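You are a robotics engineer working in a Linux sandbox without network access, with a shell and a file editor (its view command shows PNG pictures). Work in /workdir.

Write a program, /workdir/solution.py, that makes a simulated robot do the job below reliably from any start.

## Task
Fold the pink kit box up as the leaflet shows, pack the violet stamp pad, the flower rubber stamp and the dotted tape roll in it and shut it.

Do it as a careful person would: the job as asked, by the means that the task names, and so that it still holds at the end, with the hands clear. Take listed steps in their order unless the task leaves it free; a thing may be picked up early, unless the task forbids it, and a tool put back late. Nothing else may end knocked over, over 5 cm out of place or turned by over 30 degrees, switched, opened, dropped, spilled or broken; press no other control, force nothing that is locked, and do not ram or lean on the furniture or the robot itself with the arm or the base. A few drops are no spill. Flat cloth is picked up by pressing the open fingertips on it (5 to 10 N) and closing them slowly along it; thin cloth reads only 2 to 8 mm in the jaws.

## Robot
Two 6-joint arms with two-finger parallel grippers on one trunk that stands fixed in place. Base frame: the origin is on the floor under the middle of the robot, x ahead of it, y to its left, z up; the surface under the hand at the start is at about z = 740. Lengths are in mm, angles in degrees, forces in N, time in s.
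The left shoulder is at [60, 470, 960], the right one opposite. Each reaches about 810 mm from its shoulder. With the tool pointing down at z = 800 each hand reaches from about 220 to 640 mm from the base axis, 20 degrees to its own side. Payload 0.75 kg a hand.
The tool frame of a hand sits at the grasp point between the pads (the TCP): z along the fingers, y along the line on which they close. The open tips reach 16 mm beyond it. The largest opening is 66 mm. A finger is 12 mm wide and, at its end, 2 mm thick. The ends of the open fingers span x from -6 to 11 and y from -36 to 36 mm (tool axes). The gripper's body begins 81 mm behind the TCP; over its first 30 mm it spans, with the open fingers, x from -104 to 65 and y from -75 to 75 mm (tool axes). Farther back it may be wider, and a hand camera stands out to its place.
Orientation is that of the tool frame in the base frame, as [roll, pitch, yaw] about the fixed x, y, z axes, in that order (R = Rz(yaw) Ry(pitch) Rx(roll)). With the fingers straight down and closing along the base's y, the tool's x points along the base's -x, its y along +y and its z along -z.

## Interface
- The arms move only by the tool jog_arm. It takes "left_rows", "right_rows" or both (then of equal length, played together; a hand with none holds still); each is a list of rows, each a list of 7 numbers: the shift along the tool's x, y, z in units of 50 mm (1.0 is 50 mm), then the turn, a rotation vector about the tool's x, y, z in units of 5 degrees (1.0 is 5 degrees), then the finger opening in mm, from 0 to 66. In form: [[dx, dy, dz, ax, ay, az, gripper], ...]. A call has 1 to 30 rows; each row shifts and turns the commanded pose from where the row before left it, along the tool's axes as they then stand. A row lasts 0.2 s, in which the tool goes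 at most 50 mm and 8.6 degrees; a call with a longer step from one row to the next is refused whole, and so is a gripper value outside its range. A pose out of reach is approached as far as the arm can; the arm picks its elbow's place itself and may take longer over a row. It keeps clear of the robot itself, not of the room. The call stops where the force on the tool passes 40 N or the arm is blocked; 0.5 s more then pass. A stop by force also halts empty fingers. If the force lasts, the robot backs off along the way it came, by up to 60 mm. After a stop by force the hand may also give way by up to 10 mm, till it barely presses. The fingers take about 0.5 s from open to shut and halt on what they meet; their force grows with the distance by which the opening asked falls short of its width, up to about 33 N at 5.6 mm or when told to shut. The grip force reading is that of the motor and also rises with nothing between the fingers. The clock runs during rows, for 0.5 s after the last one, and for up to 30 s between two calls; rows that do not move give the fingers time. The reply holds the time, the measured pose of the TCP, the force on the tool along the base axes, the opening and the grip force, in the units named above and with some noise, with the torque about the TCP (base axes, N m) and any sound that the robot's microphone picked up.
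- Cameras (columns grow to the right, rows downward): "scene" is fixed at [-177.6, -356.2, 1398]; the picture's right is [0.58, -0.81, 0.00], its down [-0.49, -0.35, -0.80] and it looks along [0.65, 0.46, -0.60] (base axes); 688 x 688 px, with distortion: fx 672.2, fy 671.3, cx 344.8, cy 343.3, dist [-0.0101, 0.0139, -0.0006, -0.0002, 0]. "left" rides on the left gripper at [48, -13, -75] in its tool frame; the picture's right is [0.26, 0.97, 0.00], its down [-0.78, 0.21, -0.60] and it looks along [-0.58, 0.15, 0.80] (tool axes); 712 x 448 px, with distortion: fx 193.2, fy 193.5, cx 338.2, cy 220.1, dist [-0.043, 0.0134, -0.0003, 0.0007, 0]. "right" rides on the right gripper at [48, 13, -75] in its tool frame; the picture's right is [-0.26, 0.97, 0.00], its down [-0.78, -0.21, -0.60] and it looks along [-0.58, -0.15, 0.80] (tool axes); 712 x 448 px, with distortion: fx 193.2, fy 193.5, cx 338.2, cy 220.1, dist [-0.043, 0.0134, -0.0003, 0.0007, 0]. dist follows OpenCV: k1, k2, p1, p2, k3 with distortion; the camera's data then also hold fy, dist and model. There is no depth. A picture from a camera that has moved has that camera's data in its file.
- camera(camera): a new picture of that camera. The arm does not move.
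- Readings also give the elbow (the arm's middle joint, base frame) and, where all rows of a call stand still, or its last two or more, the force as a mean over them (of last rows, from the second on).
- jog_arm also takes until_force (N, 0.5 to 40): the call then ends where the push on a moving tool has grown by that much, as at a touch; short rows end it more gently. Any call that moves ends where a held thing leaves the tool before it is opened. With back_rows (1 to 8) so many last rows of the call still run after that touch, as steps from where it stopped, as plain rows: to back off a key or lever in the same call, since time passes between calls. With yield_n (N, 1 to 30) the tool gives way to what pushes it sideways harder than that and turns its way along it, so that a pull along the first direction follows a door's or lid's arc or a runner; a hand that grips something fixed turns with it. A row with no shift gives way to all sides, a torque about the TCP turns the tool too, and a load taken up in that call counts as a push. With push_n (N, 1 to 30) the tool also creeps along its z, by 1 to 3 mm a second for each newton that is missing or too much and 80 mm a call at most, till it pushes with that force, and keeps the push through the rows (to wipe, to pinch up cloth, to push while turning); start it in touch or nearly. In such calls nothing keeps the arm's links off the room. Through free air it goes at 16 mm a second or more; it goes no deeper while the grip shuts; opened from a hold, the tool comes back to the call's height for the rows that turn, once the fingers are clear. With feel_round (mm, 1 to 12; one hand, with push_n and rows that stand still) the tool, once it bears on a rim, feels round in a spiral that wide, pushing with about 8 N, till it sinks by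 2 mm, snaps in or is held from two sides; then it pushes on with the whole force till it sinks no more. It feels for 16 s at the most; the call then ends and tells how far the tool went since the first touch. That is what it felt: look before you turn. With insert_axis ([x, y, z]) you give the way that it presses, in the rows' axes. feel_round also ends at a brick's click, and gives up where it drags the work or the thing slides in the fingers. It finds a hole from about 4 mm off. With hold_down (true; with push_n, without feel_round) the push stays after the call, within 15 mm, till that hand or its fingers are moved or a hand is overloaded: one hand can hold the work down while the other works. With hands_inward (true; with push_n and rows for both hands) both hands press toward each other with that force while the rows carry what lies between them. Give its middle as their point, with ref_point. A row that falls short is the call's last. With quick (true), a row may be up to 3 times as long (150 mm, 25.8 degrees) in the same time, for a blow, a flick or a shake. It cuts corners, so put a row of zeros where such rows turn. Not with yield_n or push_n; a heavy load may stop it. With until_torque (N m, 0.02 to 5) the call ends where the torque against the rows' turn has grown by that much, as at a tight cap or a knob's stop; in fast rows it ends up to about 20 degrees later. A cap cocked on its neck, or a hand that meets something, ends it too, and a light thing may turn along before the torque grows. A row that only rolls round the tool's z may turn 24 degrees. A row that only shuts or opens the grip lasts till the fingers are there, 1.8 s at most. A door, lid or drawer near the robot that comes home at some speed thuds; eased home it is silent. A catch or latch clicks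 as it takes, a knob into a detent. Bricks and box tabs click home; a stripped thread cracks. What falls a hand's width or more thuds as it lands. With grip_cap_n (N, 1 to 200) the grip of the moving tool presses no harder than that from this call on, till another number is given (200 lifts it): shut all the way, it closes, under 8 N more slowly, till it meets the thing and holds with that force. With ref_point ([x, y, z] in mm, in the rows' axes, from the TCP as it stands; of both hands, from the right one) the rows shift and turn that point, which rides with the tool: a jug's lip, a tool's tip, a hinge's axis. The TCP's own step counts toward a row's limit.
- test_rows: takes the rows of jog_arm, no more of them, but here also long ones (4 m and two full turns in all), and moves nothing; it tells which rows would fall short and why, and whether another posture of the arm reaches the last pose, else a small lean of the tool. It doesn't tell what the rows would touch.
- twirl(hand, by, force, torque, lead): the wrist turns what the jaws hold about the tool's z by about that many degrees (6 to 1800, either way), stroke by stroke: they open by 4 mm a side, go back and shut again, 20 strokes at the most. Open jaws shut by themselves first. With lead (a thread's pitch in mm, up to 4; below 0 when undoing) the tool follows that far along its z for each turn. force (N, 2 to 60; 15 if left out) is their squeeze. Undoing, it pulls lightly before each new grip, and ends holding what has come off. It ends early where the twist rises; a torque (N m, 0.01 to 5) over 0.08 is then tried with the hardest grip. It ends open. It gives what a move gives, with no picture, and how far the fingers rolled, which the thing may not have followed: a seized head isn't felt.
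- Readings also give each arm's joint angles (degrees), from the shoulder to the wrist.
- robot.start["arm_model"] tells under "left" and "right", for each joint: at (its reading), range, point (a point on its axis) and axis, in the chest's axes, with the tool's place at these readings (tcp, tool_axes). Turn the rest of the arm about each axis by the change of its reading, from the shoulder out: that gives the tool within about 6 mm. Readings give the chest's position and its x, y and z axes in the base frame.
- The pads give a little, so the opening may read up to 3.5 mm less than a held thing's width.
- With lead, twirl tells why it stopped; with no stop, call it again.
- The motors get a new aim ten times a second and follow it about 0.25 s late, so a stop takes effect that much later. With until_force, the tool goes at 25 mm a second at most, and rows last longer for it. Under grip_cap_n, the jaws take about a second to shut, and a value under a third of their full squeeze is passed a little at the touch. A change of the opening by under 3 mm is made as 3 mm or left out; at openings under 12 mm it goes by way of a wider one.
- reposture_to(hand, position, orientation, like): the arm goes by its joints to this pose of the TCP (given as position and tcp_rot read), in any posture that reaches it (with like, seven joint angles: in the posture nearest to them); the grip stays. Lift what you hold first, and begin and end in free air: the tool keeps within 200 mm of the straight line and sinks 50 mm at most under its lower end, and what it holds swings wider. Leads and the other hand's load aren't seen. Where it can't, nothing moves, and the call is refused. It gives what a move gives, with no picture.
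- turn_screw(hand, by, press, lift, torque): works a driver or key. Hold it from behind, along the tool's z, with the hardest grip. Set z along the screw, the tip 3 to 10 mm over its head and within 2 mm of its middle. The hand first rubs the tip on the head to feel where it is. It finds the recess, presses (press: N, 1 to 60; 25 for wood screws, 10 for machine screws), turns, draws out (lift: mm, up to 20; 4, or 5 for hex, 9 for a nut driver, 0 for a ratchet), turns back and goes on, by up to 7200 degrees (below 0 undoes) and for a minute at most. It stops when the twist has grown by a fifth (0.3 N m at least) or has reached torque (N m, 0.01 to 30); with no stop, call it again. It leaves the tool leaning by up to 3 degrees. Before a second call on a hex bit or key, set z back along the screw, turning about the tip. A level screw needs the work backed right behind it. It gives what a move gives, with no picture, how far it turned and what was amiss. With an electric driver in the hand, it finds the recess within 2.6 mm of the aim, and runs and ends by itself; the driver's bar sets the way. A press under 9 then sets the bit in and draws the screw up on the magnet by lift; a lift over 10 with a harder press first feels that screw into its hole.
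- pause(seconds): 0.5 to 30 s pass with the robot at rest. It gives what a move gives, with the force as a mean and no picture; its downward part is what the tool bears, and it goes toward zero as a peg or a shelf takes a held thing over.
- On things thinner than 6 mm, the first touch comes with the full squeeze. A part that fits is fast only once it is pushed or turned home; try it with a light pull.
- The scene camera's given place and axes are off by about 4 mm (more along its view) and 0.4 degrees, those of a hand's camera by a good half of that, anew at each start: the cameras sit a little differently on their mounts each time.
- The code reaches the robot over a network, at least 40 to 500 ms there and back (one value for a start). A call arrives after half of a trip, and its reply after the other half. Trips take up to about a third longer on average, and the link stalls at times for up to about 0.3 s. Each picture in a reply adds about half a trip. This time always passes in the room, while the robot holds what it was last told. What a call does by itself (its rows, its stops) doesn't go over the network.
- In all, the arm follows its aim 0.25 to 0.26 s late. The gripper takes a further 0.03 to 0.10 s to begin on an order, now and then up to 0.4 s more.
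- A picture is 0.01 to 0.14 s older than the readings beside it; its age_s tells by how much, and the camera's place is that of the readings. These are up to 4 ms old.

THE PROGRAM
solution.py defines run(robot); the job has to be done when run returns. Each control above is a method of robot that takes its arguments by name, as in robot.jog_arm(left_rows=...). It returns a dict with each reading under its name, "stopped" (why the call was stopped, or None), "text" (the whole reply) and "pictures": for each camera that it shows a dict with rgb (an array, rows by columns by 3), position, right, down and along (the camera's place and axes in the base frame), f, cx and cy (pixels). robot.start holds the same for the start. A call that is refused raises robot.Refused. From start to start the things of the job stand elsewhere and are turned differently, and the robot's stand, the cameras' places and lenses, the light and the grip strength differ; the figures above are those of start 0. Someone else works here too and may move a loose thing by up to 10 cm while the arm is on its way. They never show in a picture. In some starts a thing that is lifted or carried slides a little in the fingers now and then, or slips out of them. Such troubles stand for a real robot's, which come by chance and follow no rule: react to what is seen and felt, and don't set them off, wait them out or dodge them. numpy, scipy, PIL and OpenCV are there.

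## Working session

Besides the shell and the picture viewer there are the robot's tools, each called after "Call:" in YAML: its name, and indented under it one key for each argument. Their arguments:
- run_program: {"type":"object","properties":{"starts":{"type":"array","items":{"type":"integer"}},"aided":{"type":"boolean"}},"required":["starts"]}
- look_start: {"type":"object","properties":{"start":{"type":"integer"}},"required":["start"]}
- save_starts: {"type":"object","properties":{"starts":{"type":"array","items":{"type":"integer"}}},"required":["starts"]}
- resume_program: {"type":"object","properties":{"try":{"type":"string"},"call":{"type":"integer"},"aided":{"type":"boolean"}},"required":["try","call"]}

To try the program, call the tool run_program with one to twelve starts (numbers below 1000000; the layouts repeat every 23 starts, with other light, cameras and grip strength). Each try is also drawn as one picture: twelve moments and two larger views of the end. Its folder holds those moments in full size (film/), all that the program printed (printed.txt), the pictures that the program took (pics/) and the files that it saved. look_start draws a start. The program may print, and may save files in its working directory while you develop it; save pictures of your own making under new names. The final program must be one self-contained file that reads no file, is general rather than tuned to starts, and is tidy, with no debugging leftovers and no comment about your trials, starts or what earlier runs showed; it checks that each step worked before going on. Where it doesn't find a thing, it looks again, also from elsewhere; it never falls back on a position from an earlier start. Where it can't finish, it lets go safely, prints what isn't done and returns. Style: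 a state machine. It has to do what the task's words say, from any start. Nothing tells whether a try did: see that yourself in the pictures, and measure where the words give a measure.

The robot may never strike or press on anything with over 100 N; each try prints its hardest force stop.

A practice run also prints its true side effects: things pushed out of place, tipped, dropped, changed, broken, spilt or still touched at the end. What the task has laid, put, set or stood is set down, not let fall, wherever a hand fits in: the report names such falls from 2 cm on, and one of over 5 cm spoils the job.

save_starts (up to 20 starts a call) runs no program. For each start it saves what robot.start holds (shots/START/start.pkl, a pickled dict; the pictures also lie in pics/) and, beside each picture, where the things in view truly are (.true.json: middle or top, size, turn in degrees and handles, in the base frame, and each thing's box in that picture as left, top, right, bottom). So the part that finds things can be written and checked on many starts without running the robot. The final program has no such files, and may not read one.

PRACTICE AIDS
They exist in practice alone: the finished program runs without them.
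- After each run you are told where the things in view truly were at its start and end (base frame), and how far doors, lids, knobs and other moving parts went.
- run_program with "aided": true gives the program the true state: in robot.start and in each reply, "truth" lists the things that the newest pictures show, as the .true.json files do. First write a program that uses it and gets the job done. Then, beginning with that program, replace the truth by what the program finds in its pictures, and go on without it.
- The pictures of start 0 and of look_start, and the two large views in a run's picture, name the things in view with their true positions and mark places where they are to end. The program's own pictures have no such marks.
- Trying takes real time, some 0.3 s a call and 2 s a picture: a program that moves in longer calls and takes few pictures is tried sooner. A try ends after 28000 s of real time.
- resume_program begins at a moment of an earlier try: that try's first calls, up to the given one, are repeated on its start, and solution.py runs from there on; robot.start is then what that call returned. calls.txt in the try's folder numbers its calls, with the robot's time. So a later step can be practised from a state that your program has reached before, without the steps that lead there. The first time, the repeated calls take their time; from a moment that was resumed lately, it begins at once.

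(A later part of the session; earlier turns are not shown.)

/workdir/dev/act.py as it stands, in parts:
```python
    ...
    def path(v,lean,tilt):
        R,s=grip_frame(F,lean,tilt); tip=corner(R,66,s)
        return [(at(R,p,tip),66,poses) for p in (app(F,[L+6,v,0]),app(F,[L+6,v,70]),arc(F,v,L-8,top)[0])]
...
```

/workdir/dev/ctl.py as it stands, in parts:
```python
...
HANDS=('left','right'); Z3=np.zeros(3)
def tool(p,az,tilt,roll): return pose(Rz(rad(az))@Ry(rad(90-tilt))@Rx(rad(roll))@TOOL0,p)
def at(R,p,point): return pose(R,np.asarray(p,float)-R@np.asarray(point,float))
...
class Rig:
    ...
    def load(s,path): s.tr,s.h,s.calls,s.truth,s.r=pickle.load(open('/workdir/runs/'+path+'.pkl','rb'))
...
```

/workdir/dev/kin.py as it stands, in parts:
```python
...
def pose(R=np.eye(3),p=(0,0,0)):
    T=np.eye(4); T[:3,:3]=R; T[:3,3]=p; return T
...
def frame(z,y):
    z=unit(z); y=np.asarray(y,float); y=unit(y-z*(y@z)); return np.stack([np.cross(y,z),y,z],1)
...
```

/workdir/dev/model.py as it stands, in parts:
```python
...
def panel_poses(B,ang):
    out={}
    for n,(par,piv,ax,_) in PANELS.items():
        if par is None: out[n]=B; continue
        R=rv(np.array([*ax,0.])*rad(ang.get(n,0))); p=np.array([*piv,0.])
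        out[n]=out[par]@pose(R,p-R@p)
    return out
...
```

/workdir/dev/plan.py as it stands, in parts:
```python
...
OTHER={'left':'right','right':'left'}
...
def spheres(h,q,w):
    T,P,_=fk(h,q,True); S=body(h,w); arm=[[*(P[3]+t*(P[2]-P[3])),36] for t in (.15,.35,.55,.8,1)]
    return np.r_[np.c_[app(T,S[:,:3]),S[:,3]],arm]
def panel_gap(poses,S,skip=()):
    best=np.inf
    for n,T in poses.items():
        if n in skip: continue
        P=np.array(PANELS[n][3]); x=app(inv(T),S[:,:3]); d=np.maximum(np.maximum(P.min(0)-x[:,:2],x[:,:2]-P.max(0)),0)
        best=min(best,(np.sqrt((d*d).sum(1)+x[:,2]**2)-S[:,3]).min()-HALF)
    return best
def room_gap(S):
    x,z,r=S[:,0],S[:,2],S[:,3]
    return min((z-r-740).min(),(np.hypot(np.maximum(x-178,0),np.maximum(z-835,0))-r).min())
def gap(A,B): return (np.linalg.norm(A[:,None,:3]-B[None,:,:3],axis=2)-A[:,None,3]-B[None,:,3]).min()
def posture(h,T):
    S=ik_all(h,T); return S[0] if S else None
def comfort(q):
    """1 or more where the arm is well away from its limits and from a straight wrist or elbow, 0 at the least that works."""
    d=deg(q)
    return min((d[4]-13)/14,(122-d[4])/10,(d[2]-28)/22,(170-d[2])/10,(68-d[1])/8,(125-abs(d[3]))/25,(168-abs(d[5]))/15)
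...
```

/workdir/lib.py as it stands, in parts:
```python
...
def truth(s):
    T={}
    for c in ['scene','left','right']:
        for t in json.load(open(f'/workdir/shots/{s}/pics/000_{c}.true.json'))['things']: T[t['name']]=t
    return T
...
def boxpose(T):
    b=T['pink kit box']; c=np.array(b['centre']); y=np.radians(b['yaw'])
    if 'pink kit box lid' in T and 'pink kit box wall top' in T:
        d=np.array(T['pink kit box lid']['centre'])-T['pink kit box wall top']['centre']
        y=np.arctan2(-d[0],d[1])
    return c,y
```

```bash
cd /workdir; cat dev/plan.py dev/act.py; cat solution.py
```

```text
from ctl import *
OTHER={'left':'right','right':'left'}
def body(h,w):
    """Spheres (x, y, z, radius) that fill the hand, in tool axes."""
    c=-15 if h=='left' else 15
    S=[(x,y,z,12) for x in (-13,18) for y in (-63,-32,0,32,63) for z in (-93,-105)]+[(55,c,-86,15),(38,c,-98,10)]
    S+=[(x,y,z,15) for x in (-45,-68,-89) for y in (-11,11) for z in (-107,-127)]+[(0,0,z,32) for z in (-135,-165,-200)]
    S+=[(x,s*(w/2+y),z,r) for s in (-1,1) for x,y,z,r in ((-11,17,-45,12),(9,17,-45,12),(0,20,-68,14),(-5,11,-20,8),(7,11,-20,8))]
    return np.array(S,float)
def spheres(h,q,w):
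    T,P,_=fk(h,q,True); S=body(h,w); arm=[[*(P[3]+t*(P[2]-P[3])),36] for t in (.15,.35,.55,.8,1)]
    return np.r_[np.c_[app(T,S[:,:3]),S[:,3]],arm]
def panel_gap(poses,S,skip=()):
    best=np.inf
    for n,T in poses.items():
        if n in skip: continue
        P=np.array(PANELS[n][3]); x=app(inv(T),S[:,:3]); d=np.maximum(np.maximum(P.min(0)-x[:,:2],x[:,:2]-P.max(0)),0)
        best=min(best,(np.sqrt((d*d).sum(1)+x[:,2]**2)-S[:,3]).min()-HALF)
    return best
def room_gap(S):
    x,z,r=S[:,0],S[:,2],S[:,3]
    return min((z-r-740).min(),(np.hypot(np.maximum(x-178,0),np.maximum(z-835,0))-r).min())
def gap(A,B): return (np.linalg.norm(A[:,None,:3]-B[None,:,:3],axis=2)-A[:,None,3]-B[None,:,3]).min()
def posture(h,T):
    S=ik_all(h,T); return S[0] if S else None
def comfort(q):
    """1 or more where the arm is well away from its limits and from a straight wrist or elbow, 0 at the least that works."""
    d=deg(q)
    return min((d[4]-13)/14,(122-d[4])/10,(d[2]-28)/22,(170-d[2])/10,(68-d[1])/8,(125-abs(d[3]))/25,(168-abs(d[5]))/15)
def rate(g,h,path,avoid=None,why=False):
    """path: list of (pose, opening, panel poses or None)."""
    out=[]
    for T,w,poses in path:
        q=posture(h,T)
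        if q is None: return -9
        out.append(comfort(q-g.tr.offsets(h)*[1,1,1,0,1,0]))
        if out[-1]<0 and not why: return out[-1]-1
        S=spheres(h,q,w); out.append((room_gap(S)-1)/8)
        if poses: out.append((panel_gap(poses,S[:-15]) -3)/12)
        if avoid is not None: out.append((gap(S,avoid)-4)/20)
    return np.round(out,1) if why else min(min(out),1)+.02*min(np.mean(out),3)
def choose(g,h,options,path,cost=lambda o:0,avoid=None,tag=''):
    s=[rate(g,h,path(*o),avoid)-cost(o) for o in options]; i=int(np.argmax(s))
    print('  plan',tag,h,options[i],round(s[i],2))
    return options[i],s[i]
def arm_now(g,h): return spheres(h,g.q(h)+g.tr.offsets(h),g.width(h))
from plan import *
from itertools import product
def hinge(g,name,ang=None):
    """Frame on a crease: x outward in the parent's plane, y along the crease, z the parent's inner normal."""
    par,piv,ax,_=PANELS[name]; a=np.array([*ax,0.]); u=np.cross([0,0,1],a)
    P=panel_poses(g.B(),{**g.tr.angles(),**(ang or {})})[par]
    return P@pose(np.stack([u,-a,[0,0,1]],1),[*piv,0])
def grip_frame(F,lean,tilt,flip=None):
    """Closing along F's x; the hand leans toward +x by lean and toward +y by tilt. Returns R and the sign of the finger on the +x side."""
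    flip=(1 if tilt>=0 else -1) if flip is None else flip
    return F[:3,:3]@Ry(rad(lean))@Rx(-rad(tilt))@frame([0,0,-1],[flip,0,0]),flip
def corner(R,w,side,down=(0,0,-1),back=False):
    C=np.array([[x,s*(w/2+y),16] for x in (-6,11) for s in ((side,) if side else (-1,1)) for y in (0,2)]); d=C@R.T@np.array(down,float)
    c=C[d>d.max()-.3].mean(0)
    if side: c[1]=side*w/2
    return c
def travel(g,h,T,grip=None,z=870):
    A=g.aim(h); up=lambda P:pose(p=[0,0,max(0,z-P[2,3])])@P
    t=g.line(h,up(A),step=25) if A[2,3]<z-1 else []
    if t: g.play({h:t})
    g.play({h:g.swing(h,up(T),grip)},True); g.go(h,T,True,step=25)
def touch(g,h,R,p,tip,force=0,start=4):
    """Comes down on p until the tip stalls; returns the height error."""
    p=np.array(p,float); g.go(h,at(R,p+[0,0,start],tip),step=6); z=app(g.now(h),tip)[2]
    for d in np.arange(start-2.5,-12,-2.5):
        g.go(h,at(R,p+[0,0,d],tip)); z0,z=z,app(g.now(h),tip)[2]
        if z0-z<.8 and z-(p[2]+d)>1.5: break
    T=pose(p=[0,0,z-p[2]])@at(R,p,tip); g.go(h,g.now(h),force=[0,0,-force])
    return z-p[2]
def hold(g,h,spots,force=22,panel='base',grip=16,avoid=None,ang=None):
    poses=panel_poses(g.B(),{**g.tr.angles(),**(ang or {})}); P=poses[panel]
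    def place(x,y,az,tilt,roll):
        p=app(P,[x,y,HALF]); d=p-shoulder(h); R=tool(p,deg(np.arctan2(d[1],d[0]))+az,tilt,0)[:3,:3]@Rz(rad(roll)); return R,p,corner(R,grip,0)
    o,_=choose(g,h,[(*s,az,t,0) for s in spots for az in (-50,-25,0,25,50) for t in (10,20,30,40,48)],lambda *o:[(at(*place(*o)),grip,poses),(pose(p=[0,0,70])@at(*place(*o)),grip,None)],lambda o:o[3]/300,avoid,'hold')
    R,p,tip=place(*o); travel(g,h,at(R,p+[0,0,15],tip),grip); e=touch(g,h,R,p,tip,force); print('  hold',h,'dz',round(e,1),g.force(h))
def unhold(g,h,up=25):
    T=g.now(h); g.go(h,T); g.go(h,pose(p=[0,0,up])@T,step=8)
def park(g,h):
    A=g.aim(h); g.go(h,pose(p=[0,0,max(0,870-A[2,3])])@A,step=25); g.play({h:g.swing(h,PARK[h])},True)
def wait(g,t): g.r=g.robot.pause(seconds=t); g.calls+=1
def show(g,tag,h=None,F=None,tip=None,cam='scene'):
    g.look(cam,track=False); b=g.truth['pink kit box']
    print(tag,'' if h is None else (app(inv(F)@g.now(h),tip),g.miss(h,tip)),{k.replace('left','L').replace('right','R'):v for k,v in g.now_ang().items()},b['centre'],b['yaw'])
def arc(F,v,r,a,off=0):
    a=rad(a); u=np.array([np.cos(a),0,np.sin(a)]); t=np.array([-np.sin(a),0,np.cos(a)])
    return app(F,u*r-t*off+[0,v,0]),F[:3,:3]@u,F[:3,:3]@t
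def track(g,h,R,tip,pts,grip=None):
    """pts: (position, force)."""
    H=g.h[h]; q=H.goal; out=[]
    for p,f in pts: q=g.joints(h,at(R,p,tip),q); out.append((q,H.grip if grip is None else grip,f))
    return g.play({h:out})
def lift(g,h,name,L,v,lean,tilt,push=4.5,top=55,Ft=2.5):
    F=hinge(g,name); R,s=grip_frame(F,lean,tilt); tip=corner(R,66,s)
    travel(g,h,at(R,app(F,[L+6,v,15]),tip),66); g.tr.slipped(1.5,.5); g.look(h); F=hinge(g,name)
    e=touch(g,h,R,app(F,[L+5,v,-HALF]),tip); print('  table dz',round(e,1)); F=pose(p=[0,0,e])@F
    p,u,t=arc(F,v,L,0,HALF); track(g,h,R,tip,[(p+u*3,Z3),(p,Z3),(p,-u*push/2),(p,-u*push)]); show(g,'edge',h,F,tip)
    L=app(inv(F)@g.now(h),tip)[0]
    for seg in np.array_split(np.arange(2,top+1,2.),3):
        track(g,h,R,tip,[(p,-u*push+t*Ft*min(a/50,1)) for a in seg for p,u,t in [arc(F,v,L,a,HALF)]]); show(g,a if 0 else seg[-1],h,F,tip)
    p,u,t=arc(F,v,L+8,top-5,HALF); track(g,h,R,tip,[(arc(F,v,L,top,HALF)[0],Z3),(p,Z3)])
    g.go(h,at(R,app(F,[L+6,v,20]),tip)); g.go(h,at(R,app(F,[L+6,v,3]),tip),True); show(g,'set',h,F,tip)
    return F,R,tip
def sweep(g,h,F,R,tip,L,v,top,Ft=4,a0=10,dwell=30):
    r=L-8; pts=[(app(F,[L-2,v,1]),Z3)]
    for a in [*np.arange(a0+5,top,5.),top]:
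        p,u,t=arc(F,v,r+6*max(0,1-a/60),a,HALF+7*max(0,1-a/60)); pts.append((p,t*Ft*min((a-a0)/70,1)))
    track(g,h,R,tip,pts); show(g,'top',h,F,tip); wait(g,dwell); show(g,'held',h,F,tip)
    track(g,h,R,tip,[(arc(F,v,r,a,HALF)[0],Z3) for a in np.arange(top,top*.45-1,-8.)]); show(g,'back',h,F,tip)
def pry(g,h,name,L,v,tilt,top=42,press=22,inset=6,cap=12):
    """One fingertip holds the parent down by the crease, the other nips the edge; the hand then leans inward."""
    w=L+inset+4; F=hinge(g,name); lean=deg(2*HALF/w)+.3; R,s=grip_frame(F,lean,tilt); tin=corner(R,w,-s)
    travel(g,h,at(R,app(F,[-inset,v,15]),tin),w); g.tr.slipped(2,1); g.look(h); F=hinge(g,name); R,s=grip_frame(F,lean,tilt)
    g.go(h,at(R,app(F,[-inset,v,8]),tin),True); g.settle(h,tries=2)
    e=touch(g,h,R,app(F,[-inset,v,HALF]),tin,press); p=app(g.now(h),tin); print('  dz',round(e,1),app(inv(F),p),g.force(h))
    w-=4; f=[0,0,-press]; g.play({h:g.line(h,at(R,p,corner(R,w,-s)),grip=L-6,force=f)*6},grip_cap_n=cap); print('  grip',g.width(h),g.r[h+'_gripper_force'])
    for a in ([lean-3,lean-6,-8],[-12,-16,-20,-24],[-28,-32,-36],[-39,-top]):
        tin=corner(R,g.width(h),-s); p=app(g.now(h),tin)
        g.go(h,[at(grip_frame(F,l,tilt)[0],p,tin) for l in a],force=f); print('  grip',g.width(h),g.r[h+'_gripper_force'],g.force(h)); show(g,a[-1],h,F,tin)
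    g.go(h,[at(grip_frame(F,l,tilt)[0],p,tin) for l in np.linspace(-top,-15,5)],force=f); g.go(h,g.now(h)); g.go(h,pose(p=[0,0,4])@g.now(h),grip=g.width(h)+6)
    unhold(g,h,20); show(g,'set')
def scoop(g,h,name,L,v,lean,tilt,top,Ft=4,dwell=30):
    F=hinge(g,name); R,s=grip_frame(F,lean,tilt); tip=corner(R,66,s)
    travel(g,h,at(R,app(F,[L+6,v,25]),tip),66); g.tr.slipped(2,1); g.tr.expect(name,12,6); g.look(h); F=hinge(g,name); print('  seen',g.tr.angles()[name])
    g.go(h,at(R,app(F,[L+6,v,2]),tip),True,step=8)
    sweep(g,h,F,R,tip,L,v,top,Ft,dwell=dwell)

def plan_wall(g,h,name,L,vs,top,leans=(0,5,10,15)):
    F=hinge(g,name); poses=g.tr.poses()
    def path(v,lean,tilt):
        R,s=grip_frame(F,lean,tilt); tip=corner(R,66,s)
        return [(at(R,p,tip),66,poses) for p in (app(F,[L+6,v,0]),app(F,[L+6,v,70]),arc(F,v,L-8,top)[0])]
    o,_=choose(g,h,list(product(vs,leans,range(-50,51,10))),path,lambda o:abs(o[2])/200-o[1]/100,None,name)
    return o,np.concatenate([spheres(h,posture(h,T),w) for T,w,_ in path(*o)])
import sys; sys.path.insert(0,'/workdir/dev')
from act import *
def run(robot):
    g=Rig(robot)
    try: work(g)
    finally: g.save()
def work(g):
    g.load('018_start14/mark_near'); unhold(g,'right')
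    (v,lean,tilt),S=plan_wall(g,'left','right side',49.5,(-45,0,45),133)
    hold(g,'right',list(product((-30,0),(-45,-10,25))),25,avoid=S)
    F,R,tip=lift(g,'left','right side',49.5,v,lean,tilt); g.mark('lifted')
    sweep(g,'left',F,R,tip,49.5,v,133); g.mark('far')
```

View /workdir/start0/pics/000_scene.png

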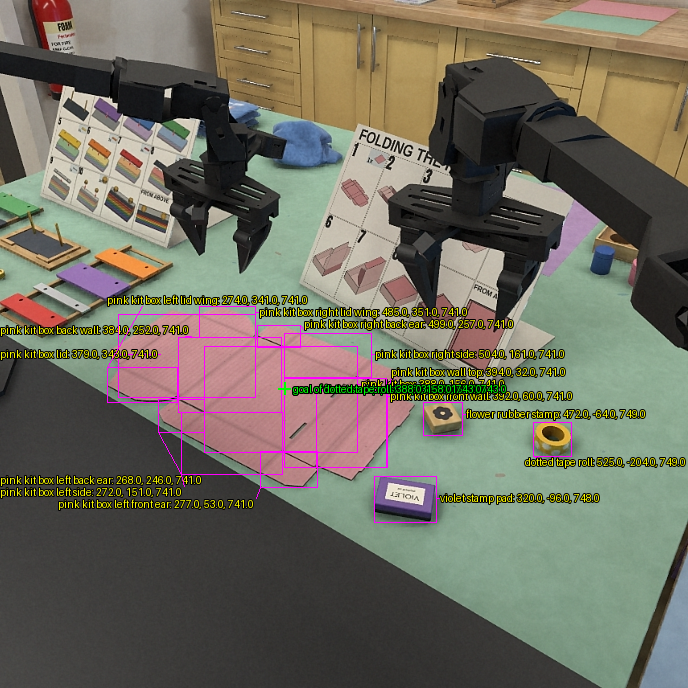

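```bash
cd /workdir; cat lib.py tmp/o.py; python3 - <<'E'
import json,glob
t=json.load(open(glob.glob('shots/14/pics/*scene*.true.json')[0]))
t=t if isinstance(t,list) else t.get('things',t)
for x in t:
    if any(k in x['name'] for k in('flap','inner','stamp','tape')) or x['name']=='pink kit box' or 'pink' not in x['name']: print(x)
E
```

```text
import json,pickle,numpy as np,cv2
def project(cam,P):
    P=np.asarray(P,float); d=P-np.asarray(cam['position'])
    x=d@np.asarray(cam['right']); y=d@np.asarray(cam['down']); z=d@np.asarray(cam['along'])
    z=np.where(z<1,np.nan,z)
    x=x/z;y=y/z;k1,k2,p1,p2,k3=cam['dist']; r2=x*x+y*y
    f=1+k1*r2+k2*r2*r2+k3*r2**3
    xd=x*f+2*p1*x*y+p2*(r2+2*x*x); yd=y*f+p1*(r2+2*y*y)+2*p2*x*y
    return np.stack([cam['f']*xd+cam['cx'],cam['fy']*yd+cam['cy']],-1)
def truth(s):
    T={}
    for c in ['scene','left','right']:
        for t in json.load(open(f'/workdir/shots/{s}/pics/000_{c}.true.json'))['things']: T[t['name']]=t
    return T
def start(s): return pickle.load(open(f'/workdir/shots/{s}/start.pkl','rb'))
def boxpose(T):
    b=T['pink kit box']; c=np.array(b['centre']); y=np.radians(b['yaw'])
    if 'pink kit box lid' in T and 'pink kit box wall top' in T:
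        d=np.array(T['pink kit box lid']['centre'])-T['pink kit box wall top']['centre']
        y=np.arctan2(-d[0],d[1])
    return c,y
import sys; sys.path[:0]=['/workdir','/workdir/dev']
from model import *
import lib
ims=[]
for s in map(int,sys.argv[1:]):
    cam=lib.start(s)['pictures']['scene']; C=cam_pose(cam); k=2.6
    ys=np.arange(650,-480,-k); xs=np.arange(800,130,-k); Y,X=np.meshgrid(ys,xs)
    uv=project(cam,C,np.stack([X,Y,0*X+741],-1)).astype(np.float32); im=cv2.remap((255*(cam['rgb'][...,::-1]/255.)**.8).astype(np.uint8),uv[...,0],uv[...,1],cv2.INTER_LINEAR)
    for x in range(200,800,100): r=int((800-x)/k); cv2.line(im,(0,r),(im.shape[1],r),(255,255,0),1) if x in(300,600) else None
    cv2.line(im,(int(650/k),0),(int(650/k),999),(255,255,0),1)
    c,y=lib.boxpose(lib.truth(s)); cv2.putText(im,f'{s}: {c[0]:.0f},{c[1]:.0f},{deg(y):.0f}',(3,14),0,.5,(0,255,255),2); ims.append(im)
while len(ims)%4: ims.append(0*ims[0])
cv2.imwrite('tmp/v.png',np.vstack([np.hstack(ims[i:i+4]) for i in range(0,len(ims),4)]))
{'name': 'pink kit box', 'centre': [384.0, 52.0, 741.0], 'size': [183.0, 143.0, 3.0], 'yaw': 2.0, 'tilt': 0, 'foot_top_z': [740.0, 743.0], 'box': [228, 328, 330, 454]}
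{'name': 'violet stamp pad', 'centre': [471.0, -300.0, 748.0], 'size': [70.0, 46.0, 17.0], 'yaw': -111.0, 'tilt': 0, 'foot_top_z': [740.0, 757.0], 'box': [487, 306, 542, 351]}
{'name': 'flower rubber stamp', 'centre': [364.0, -185.0, 749.0], 'size': [42.0, 42.0, 19.0], 'yaw': 26.0, 'tilt': 0, 'foot_top_z': [740.0, 759.0], 'box': [424, 379, 464, 418]}
{'name': 'dotted tape roll', 'centre': [495.0, -175.0, 749.0], 'size': [45.0, 45.0, 18.0], 'yaw': -4.0, 'tilt': 0, 'foot_top_z': [740.0, 758.0], 'box': [414, 298, 447, 331]}
{'name': 'pink kit box inner wall', 'centre': [390.0, -99.0, 741.0], 'handles': [[390.0, -116.0, 741.0]], 'moves': 'turns', 'axis': [-1.0, -0.03, 0.0], 'pivot': [389.0, -75.0, 741.0], 'now': -0.0, 'shut_open': [90.0, 0.0], 'box': [363, 328, 404, 445]}
```

```bash
cd /workdir; python3 - <<'E'
import lib,numpy as np
T=lib.truth(14)
for n,t in T.items():
    if 'shut_open' in t: print(n[13:],t['shut_open'],end='; ')
print()
for s in range(23):
    T=lib.truth(s); c,y=lib.boxpose(T)
    print(s,c[:2].astype(int),int(np.degrees(y)),[tuple(int(v) for v in T[n]['centre'][:2]) if n in T else None for n in('violet stamp pad','flower rubber stamp','dotted tape roll')])
E
python3 tmp/o.py 0 1 2 3 4 5 6 7 8 9 10 11 12 13 15 16 17 18 19 20
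```

```text
left side [90.0, 0.0]; left back ear [90.0, 0.0]; back wall [90.0, 0.0]; inner wall [90.0, 0.0]; left front ear [90.0, 0.0]; wall top [90.0, 0.0]; left lid wing [90.0, 0.0]; front wall [90.0, 0.0]; lid [90.0, 0.0]; right side [90.0, 0.0]; right back ear [90.0, 0.0]; 
0 [388 156] 2 [(320, -96), (472, -64), (525, -204)]
1 [416  83] 1 [(397, -254), (592, -123), (618, -196)]
2 [452  19] -17 [(312, -181), (508, -218), (413, -328)]
3 [392 198] -1 [(494, -183), (468, -32), (546, -16)]
4 [392   9] -2 [(444, -259), (455, -347), (534, -282)]
5 [409  91] 4 [(439, -271), (359, -169), (459, -158)]
6 [419  54] 21 [(342, -351), (475, -371), (421, -194)]
7 [388  61] -23 [(584, -258), (446, -246), (315, -192)]
8 [391 147] -25 [(390, -135), (498, -318), (562, -237)]
9 [363 126] -36 [(406, -178), (509, -75), (316, -140)]
10 [441  52] 14 [(361, -235), (267, -116), (534, -255)]
11 [479 168] -18 [(498, -130), (318, -84), (600, -32)]
12 [485 144] 17 [(501, -151), (326, -60), (603, -151)]
13 [428 183] 145 [(335, -175), (525, -268), (439, -157)]
14 [384  52] 2 [(471, -300), (364, -185), (495, -175)]
15 [465 154] 1 [(375, -139), (532, -223), (605, -101)]
16 [395  46] 10 [(396, -212), (362, -319), (560, -146)]
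17 [394  25] 6 [(366, -375), (513, -232), (354, -202)]
18 [484  82] -4 [(595, -175), (465, -238), (504, -157)]
19 [478 -14] -11 [(521, -291), (330, -351), (325, -252)]
20 [359  28] -5 [(282, -230), (435, -236), (392, -381)]
21 [424   5] 13 [(334, -285), (417, -256), (486, -372)]
22 [467 149] -20 [(423, -130), (558, -77), (518, -208)]
```

View /workdir/tmp/v.png

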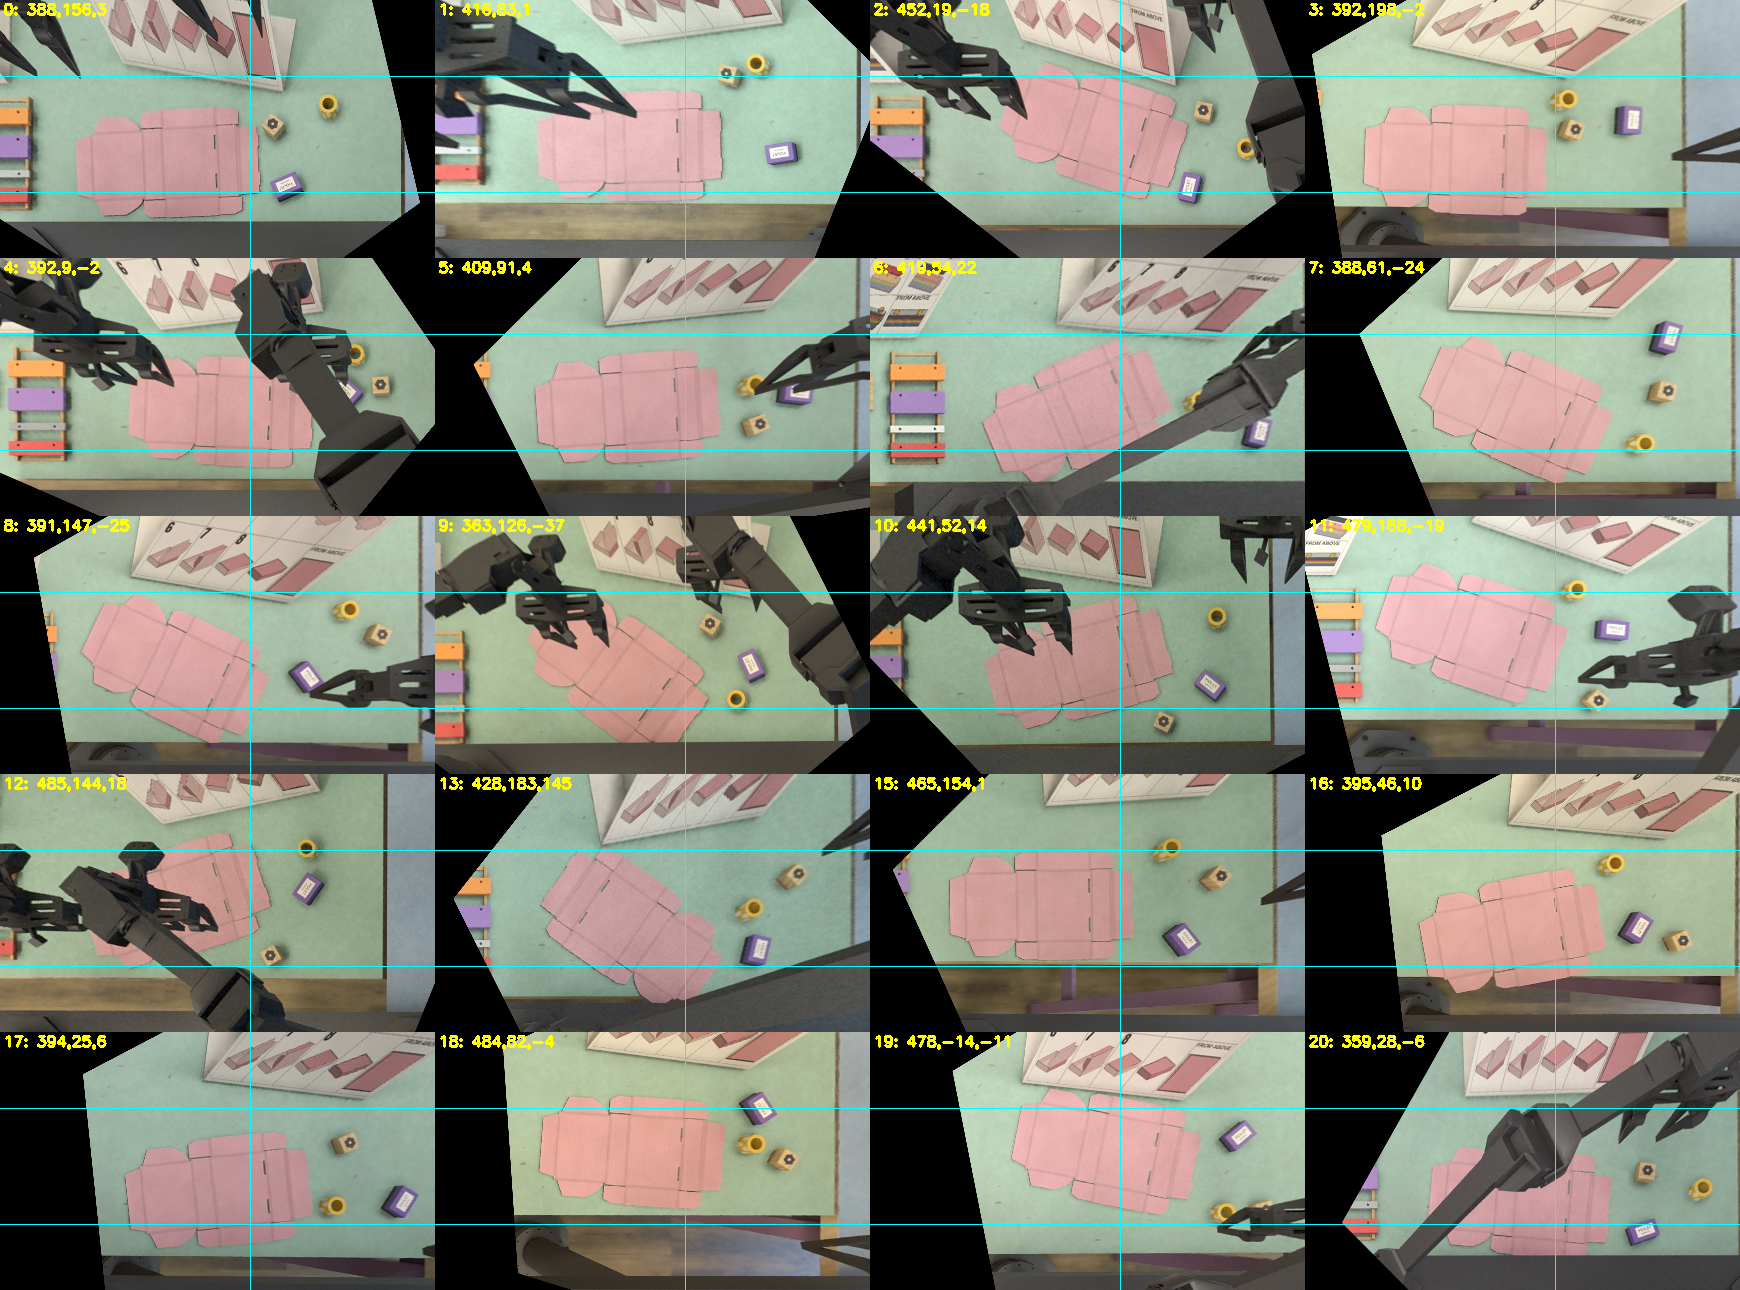

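```bash
cd /workdir; cat > dev/paths.py <<'E'
from plan import *
from itertools import product
TIP=17.2
EDGE={'right side':49.5,'left side':49.5,'right lid wing':41,'left lid wing':41,'lid flap':41}
def crease(poses,name):
    par,piv,ax,_=PANELS[name]; a=np.array([*ax,0.])
    return poses[par]@pose(np.stack([np.cross([0,0,1],a),-a,[0,0,1]],1),[*piv,0])
def across(F,lean,tilt,side):
    return F[:3,:3]@Ry(rad(lean))@Rx(-rad(tilt))@frame([0,0,-1],[side,0,0])
def tip_of(R,w,side=0):
    xs=np.array([-6.,11]); ys=np.array([side] if side else [-1,1])*w/2
    low=lambda v,k:v.mean() if abs(R[2,k])<.02 else v[np.argmin(v*R[2,k])]
    return np.array([low(xs,0),low(ys,1),TIP])
def radial(a): a=rad(a); return np.array([np.cos(a),0,np.sin(a)]),np.array([-np.sin(a),0,np.cos(a)])
def sweep_point(L,d,lean,a,v):
    u,t=radial(a); return L*u-HALF*t-d*radial(max(a,84.3-lean))[0]+[0,v,0]
E
cat > tmp/search.py <<'E'
import sys; sys.path.insert(0,'/workdir/dev')
from paths import *
YC=-30; XS=(385,425)
def leaf(S,xc): return ((xc+178+(S[:,2]-740)*.3-S[:,0])*.96-S[:,3]).min()
def ev(h,path,xc,cmin=1):
    sc=[];SS=[]
    for T,w,poses in path:
        q=posture(h,T)
        if q is None: return None
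        c=comfort(q)
        if c<0: return None
        S=spheres(h,q,w); SS.append(S); sc.append([c,(room_gap(S)+4)/10,(leaf(S,xc)+2)/10,(panel_gap(poses,S[:-15])-2)/10 if poses else 9])
    return np.min(sc,0),np.concatenate(SS)
def options(hs,opts,fn):
    out=[]
    for h in hs:
        for o in opts:
            r=[ev(h,fn(pose(p=[xc,YC,741.4]),h,*o),xc) for xc in XS[:1]]
            if r[0] is None or r[0][0].min()<0: continue
            r.append(ev(h,fn(pose(p=[XS[1],YC,741.4]),h,*o),XS[1]))
            if r[1] is not None: out.append((h,o,np.minimum(r[0][0],r[1][0]),r[0][1]))
    return out
def holder(ang,panel):
    def fn(B,h,x,y,az,tilt,roll):
        P=panel_poses(B,ang[-1]); p=app(P[panel],[x,y,HALF]); R=tool(p,az,tilt,0)[:3,:3]@Rz(rad(roll)); return [(at(R,p,tip_of(R,12)),12,panel_poses(B,a)) for a in ang]
    return fn
def hopts(h,spots,rolls=(0,)): return [(*s,az*(-1 if h=='left' else 1),t,r) for s in spots for az in (30,60,90,120) for t in (10,20,30,40) for r in rolls]
def pair(tag,W,H,cw,ch=lambda o:o[3]/200,n=3):
    W=sorted(W,key=lambda w:-(min(w[2].min(),1)-cw(w[1])))[:40]; H=sorted(H,key=lambda w:-(min(w[2].min(),1)-ch(w[1])))[:90]; res=[]
    for w in W:
        for k in H:
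            if w[0]!=k[0]:
                gp=gap(w[3],k[3]); res.append((min(w[2].min(),k[2].min(),(gp-5)/25,1)-cw(w[1])-ch(k[1]),gp,w,k))
    res.sort(key=lambda r:-r[0]); seen=[]
    for s,gp,w,k in res:
        if (w[0],w[1]) in seen: continue
        seen.append((w[0],w[1])); print(tag,round(s,2),'gap',round(gp),w[0],w[1],w[2],k[0],k[1],k[2])
        if len(seen)>=n: break
def pryfn(name,ang,L,inset,top):
    def fn(B,h,v,tilt,side):
        P=panel_poses(B,ang); F=crease(P,name); out=[]
        for l in (3,-top/3,-top*2/3,-top):
            R=across(F,l,tilt,side); out.append((at(R,app(F,[-inset,v,HALF]),tip_of(R,L+inset,-side)),L+inset,P))
        return out
    return fn
def sweepfn(name,ang,top):
    def fn(B,h,v,lean,tilt,side):
        F=crease(panel_poses(B,ang),name); R=across(F,lean,tilt,side); L=EDGE[name]
        return [(at(R,app(F,sweep_point(L+6*(a<20),12,lean,a,v)),tip_of(R,66,side)),66,panel_poses(B,{**ang,name:a})) for a in (15,60,100,top)]
    return fn
def single(tag,W,cw,n=3):
    for w in sorted(W,key=lambda w:-(min(w[2].min(),1)-cw(w[1])))[:n]: print(tag,w[0],w[1],w[2])
def earfn(name,ang):
    def fn(B,h,az,tilt,roll):
        F=crease(panel_poses(B,ang),name); R=tool(Z3,az,tilt,0)[:3,:3]@Rz(rad(roll)); v=np.sign(F[2,1])*125
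        return [(at(R,app(F,42*u-8*t+[0,v,0]),[2.5,0,TIP]),0,panel_poses(B,{**ang,name:a})) for a in (0,50,100,155) for u,t in [radial(a)]]
    return fn
if __name__=='__main__':
    for name in ('left side','right side'):
        single('pry '+name,options(HANDS,list(product((0,),(-20,-10,0,10,20),(1,-1))),pryfn(name,{},49.5,10,45)),lambda o:abs(o[1])/100)
    for name,ang in (('left side',{}),('right side',{'left side':82})):
        W=options(HANDS,list(product((-45,45),(5,10),(-30,-20,-10,0,10,20,30),(1,-1))),sweepfn(name,ang,133))
        sx=1 if name=='left side' else -1
        H=[o for h in HANDS for o in options([h],hopts(h,list(product((0,sx*30,-sx*25),(50,) if h=='left' else (-50,)))),holder([{**ang,name:a} for a in (90,133)],'base'))]
        pair('sweep '+name,W,H,lambda o:abs(o[2])/100-o[1]/100)
    ang={'left side':82,'right side':82}
    for name in ('left back ear','right back ear','left front ear','right front ear'):
        hw='left' if 'back' in name else 'right'; hh=OTHER[hw]; sg=-1 if hw=='left' else 1
        W=options([hw],[(az*sg,t,0) for az in (30,60,90) for t in (0,10,20,30)],earfn(name,ang))
        H=options([hh],hopts(hh,[(0,50*sg)]),holder([ang],'base'))
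        pair('ear '+name,W,H,lambda o:o[1]/100,n=2); ang={**ang,name:92}
E
time python3 tmp/search.py
```

```text
pry left side right (0, 20, 1) [ 0.8  1.7 14.7  3.4]
pry left side right (0, 20, -1) [ 0.8  1.6 14.8  3.4]
pry left side right (0, 10, -1) [ 0.   1.7 14.4  3.8]
sweep left side 0.92 gap 29 right (45, 10, 0, 1) [ 2.1  1.2 18.6  7.6] left (30, 50, -90, 30, 0) [1.7 3.3 9.9 4.9]
sweep left side 0.92 gap 29 left (-45, 10, 0, -1) [ 1.6  1.2 18.6  7.6] right (30, -50, 90, 30, 0) [1.5 3.3 9.9 4.9]
sweep left side 0.85 gap 37 left (-45, 10, -10, -1) [ 1.7  1.1 18.6  6.7] right (30, -50, 90, 30, 0) [1.5 3.3 9.9 4.9]
sweep right side 0.41 gap 31 right (-45, 5, -30, 1) [0.7 3.  1.3 5.4] left (0, 50, -120, 10, 0) [ 1.   3.6 12.8  4.8]
sweep right side 0.36 gap 30 right (-45, 5, -30, -1) [0.7 3.2 1.3 4.9] left (0, 50, -120, 10, 0) [ 1.   3.6 12.8  4.8]
sweep right side -0.07 gap 17 right (-45, 10, -30, 1) [0.2 2.9 0.6 5.7] left (0, 50, -30, 10, 0) [ 1.4  3.6 13.   4.1]
ear left back ear 0.67 gap 29 left (-90, 10, 0) [ 1.8  5.2 19.4  7. ] right (0, -50, 120, 40, 0) [2.  3.  9.5 1.9]
ear left back ear 0.64 gap 35 left (-90, 20, 0) [ 1.   4.6 19.2  6.6] right (0, -50, 60, 20, 0) [ 0.9  3.5 14.9  4.1]
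ear right back ear 0.65 gap 38 left (-90, 30, 0) [1.1 5.9 3.5 6.7] right (0, -50, 120, 10, 0) [ 1.9  3.6 12.8  5.2]
ear right back ear 0.6 gap 50 left (-60, 20, 0) [1.1 6.3 6.1 7. ] right (0, -50, 90, 40, 0) [ 1.3  3.  12.4  3.4]
ear left front ear 0.67 gap 29 right (90, 10, 0) [ 1.5  5.2 19.4  7. ] left (0, 50, -120, 40, 0) [1.2 3.  9.5 2.1]
ear left front ear 0.52 gap 35 right (90, 20, 0) [ 0.8  4.6 19.2  6.6] left (0, 50, -60, 20, 0) [ 1.4  3.5 14.9  3.3]
ear right front ear 0.7 gap 35 right (90, 20, 0) [1.5 6.3 3.8 7.2] left (0, 50, -120, 20, 0) [ 1.3  3.5 11.7  3.3]
ear right front ear 0.7 gap 33 right (60, 10, 0) [1.2 6.5 5.2 7.6] left (0, 50, -90, 40, 0) [ 1.2  3.  12.4  3.4]
real	0m4.288s
user	0m3.716s
sys	0m0.463s
```

```bash
cd /workdir; cat > tmp/s2.py <<'E'
from search import *
def pryfn(name,ang,L,inset,top):
    def fn(B,h,v,t0,t1,side):
        P=panel_poses(B,ang); F=crease(P,name); out=[]
        for k in (0,.25,.5,.75,1):
            R=across(F,3-(top+3)*k,t0+(t1-t0)*k,side); out.append((at(R,app(F,[-inset,v,HALF]),tip_of(R,L+inset,-side)),L+inset,P))
        return out
    return fn
O=lambda vs:[(v,s*a,s*b,side) for v in vs for s in (1,-1) for a in (0,10,20,30) for b in (0,10,20,30,40) for side in (1,-1)]
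c=lambda o:(abs(o[1])+abs(o[2])+abs(o[1]-o[2]))/200
box={n:90 for n in NAMES[1:10]}
for top in (38,45):
  for name in ('left side','right side'): single(f'pry {top} '+name,options(HANDS,O((-50,50)),pryfn(name,{},49.5,10,top)),c,2)
single('pry inner',options(['left'],O((-50,0,50)),pryfn('wall top',{},54,7,56)),c,2)
single('pry inner2',options(['left'],O((-50,0,50)),pryfn('wall top',{n:90 for n in NAMES[1:7]},54,7,56)),c,2)
for name,vs in (('left lid wing',(-215,-190)),('right lid wing',(190,215)),('lid flap',(-40,0,40))):
    single('pry '+name,options(['left'],O(vs),pryfn(name,box,41,18,40)),c,2)
    print(crease(panel_poses(pose(),{}),name)[:3,1])
    W=options(['left'],list(product(vs,(10,20),(-30,-20,-10,0,10,20,30),(1,-1))),sweepfn(name,box,160))
    H=options(['right'],hopts('right',list(product((-40,0,40),(140,160)if 'wing' in name else (165,185))),(0,180)),holder([{**box,name:a} for a in (90,160)],'lid'))
    pair('sweep '+name,W,H,lambda o:abs(o[2])/100-o[1]/100,n=2); box={**box,name:95}
E
cd tmp; time python3 s2.py
```

```text
pry 38 left side right (50, 0, 0, 1) [ 1.2  2.1 16.4  5.2]
pry 38 left side right (50, 0, 0, 1) [ 1.2  2.1 16.4  5.2]
pry 38 right side right (-50, -30, 0, -1) [0.9 2.1 1.5 5. ]
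pry 38 right side right (-50, -30, -10, -1) [0.6 2.1 1.5 5. ]
pry 45 left side right (50, 0, 10, 1) [ 1.1  1.7 14.4  3.8]
pry 45 left side right (50, 10, 10, 1) [ 1.1  1.7 14.4  3.8]
pry 45 right side right (-50, -30, 0, -1) [0.9 1.7 1.5 4. ]
pry 45 right side right (-50, -20, 0, -1) [0.3 1.7 1.7 4. ]
pry left lid wing left (-215, 0, 0, 1) [ 1.4  2.  14.9  4.9]
pry left lid wing left (-215, 0, 0, -1) [ 1.5  2.  14.9  4.9]
[ 0. -1.  0.]
sweep left lid wing 0.33 gap 13 left (-215, 20, 0, -1) [ 1.   0.6 18.7  7.6] right (-40, 140, 90, 40, 180) [ 1.   2.8 16.3  1.8]
sweep left lid wing 0.2 gap 13 left (-215, 10, 0, 1) [ 0.5  2.2 17.4  8.2] right (-40, 140, 90, 40, 180) [ 1.   2.8 16.3  1.8]
pry right lid wing left (190, 0, 0, 1) [1.1 2.  3.2 4.3]
pry right lid wing left (190, 0, 0, 1) [1.1 2.  3.2 4.3]
[0. 1. 0.]
sweep right lid wing 0.83 gap 54 left (215, 10, 0, -1) [0.9 3.1 2.  7.4] right (-40, 140, 90, 40, 180) [ 1.   2.8 16.3  1.8]
sweep right lid wing 0.8 gap 48 left (215, 10, 10, 1) [1.2 3.2 1.9 7.9] right (-40, 140, 90, 40, 180) [ 1.   2.8 16.3  1.8]
pry lid flap left (-40, 0, 0, 1) [1.  2.  6.3 2.1]
pry lid flap left (-40, 0, 0, 1) [1.  2.  6.3 2.1]
[-1.  0.  0.]
sweep lid flap 0.39 gap 34 left (-40, 20, 0, 1) [1.7 2.9 6.8 6.6] right (-40, 165, 90, 40, 180) [ 0.4  2.8 16.3  0.9]
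sweep lid flap 0.29 gap 23 left (-40, 10, 0, 1) [1.9 3.1 6.8 6.8] right (-40, 165, 90, 40, 180) [ 0.4  2.8 16.3  0.9]
real	0m9.183s
user	0m8.865s
sys	0m0.156s
```

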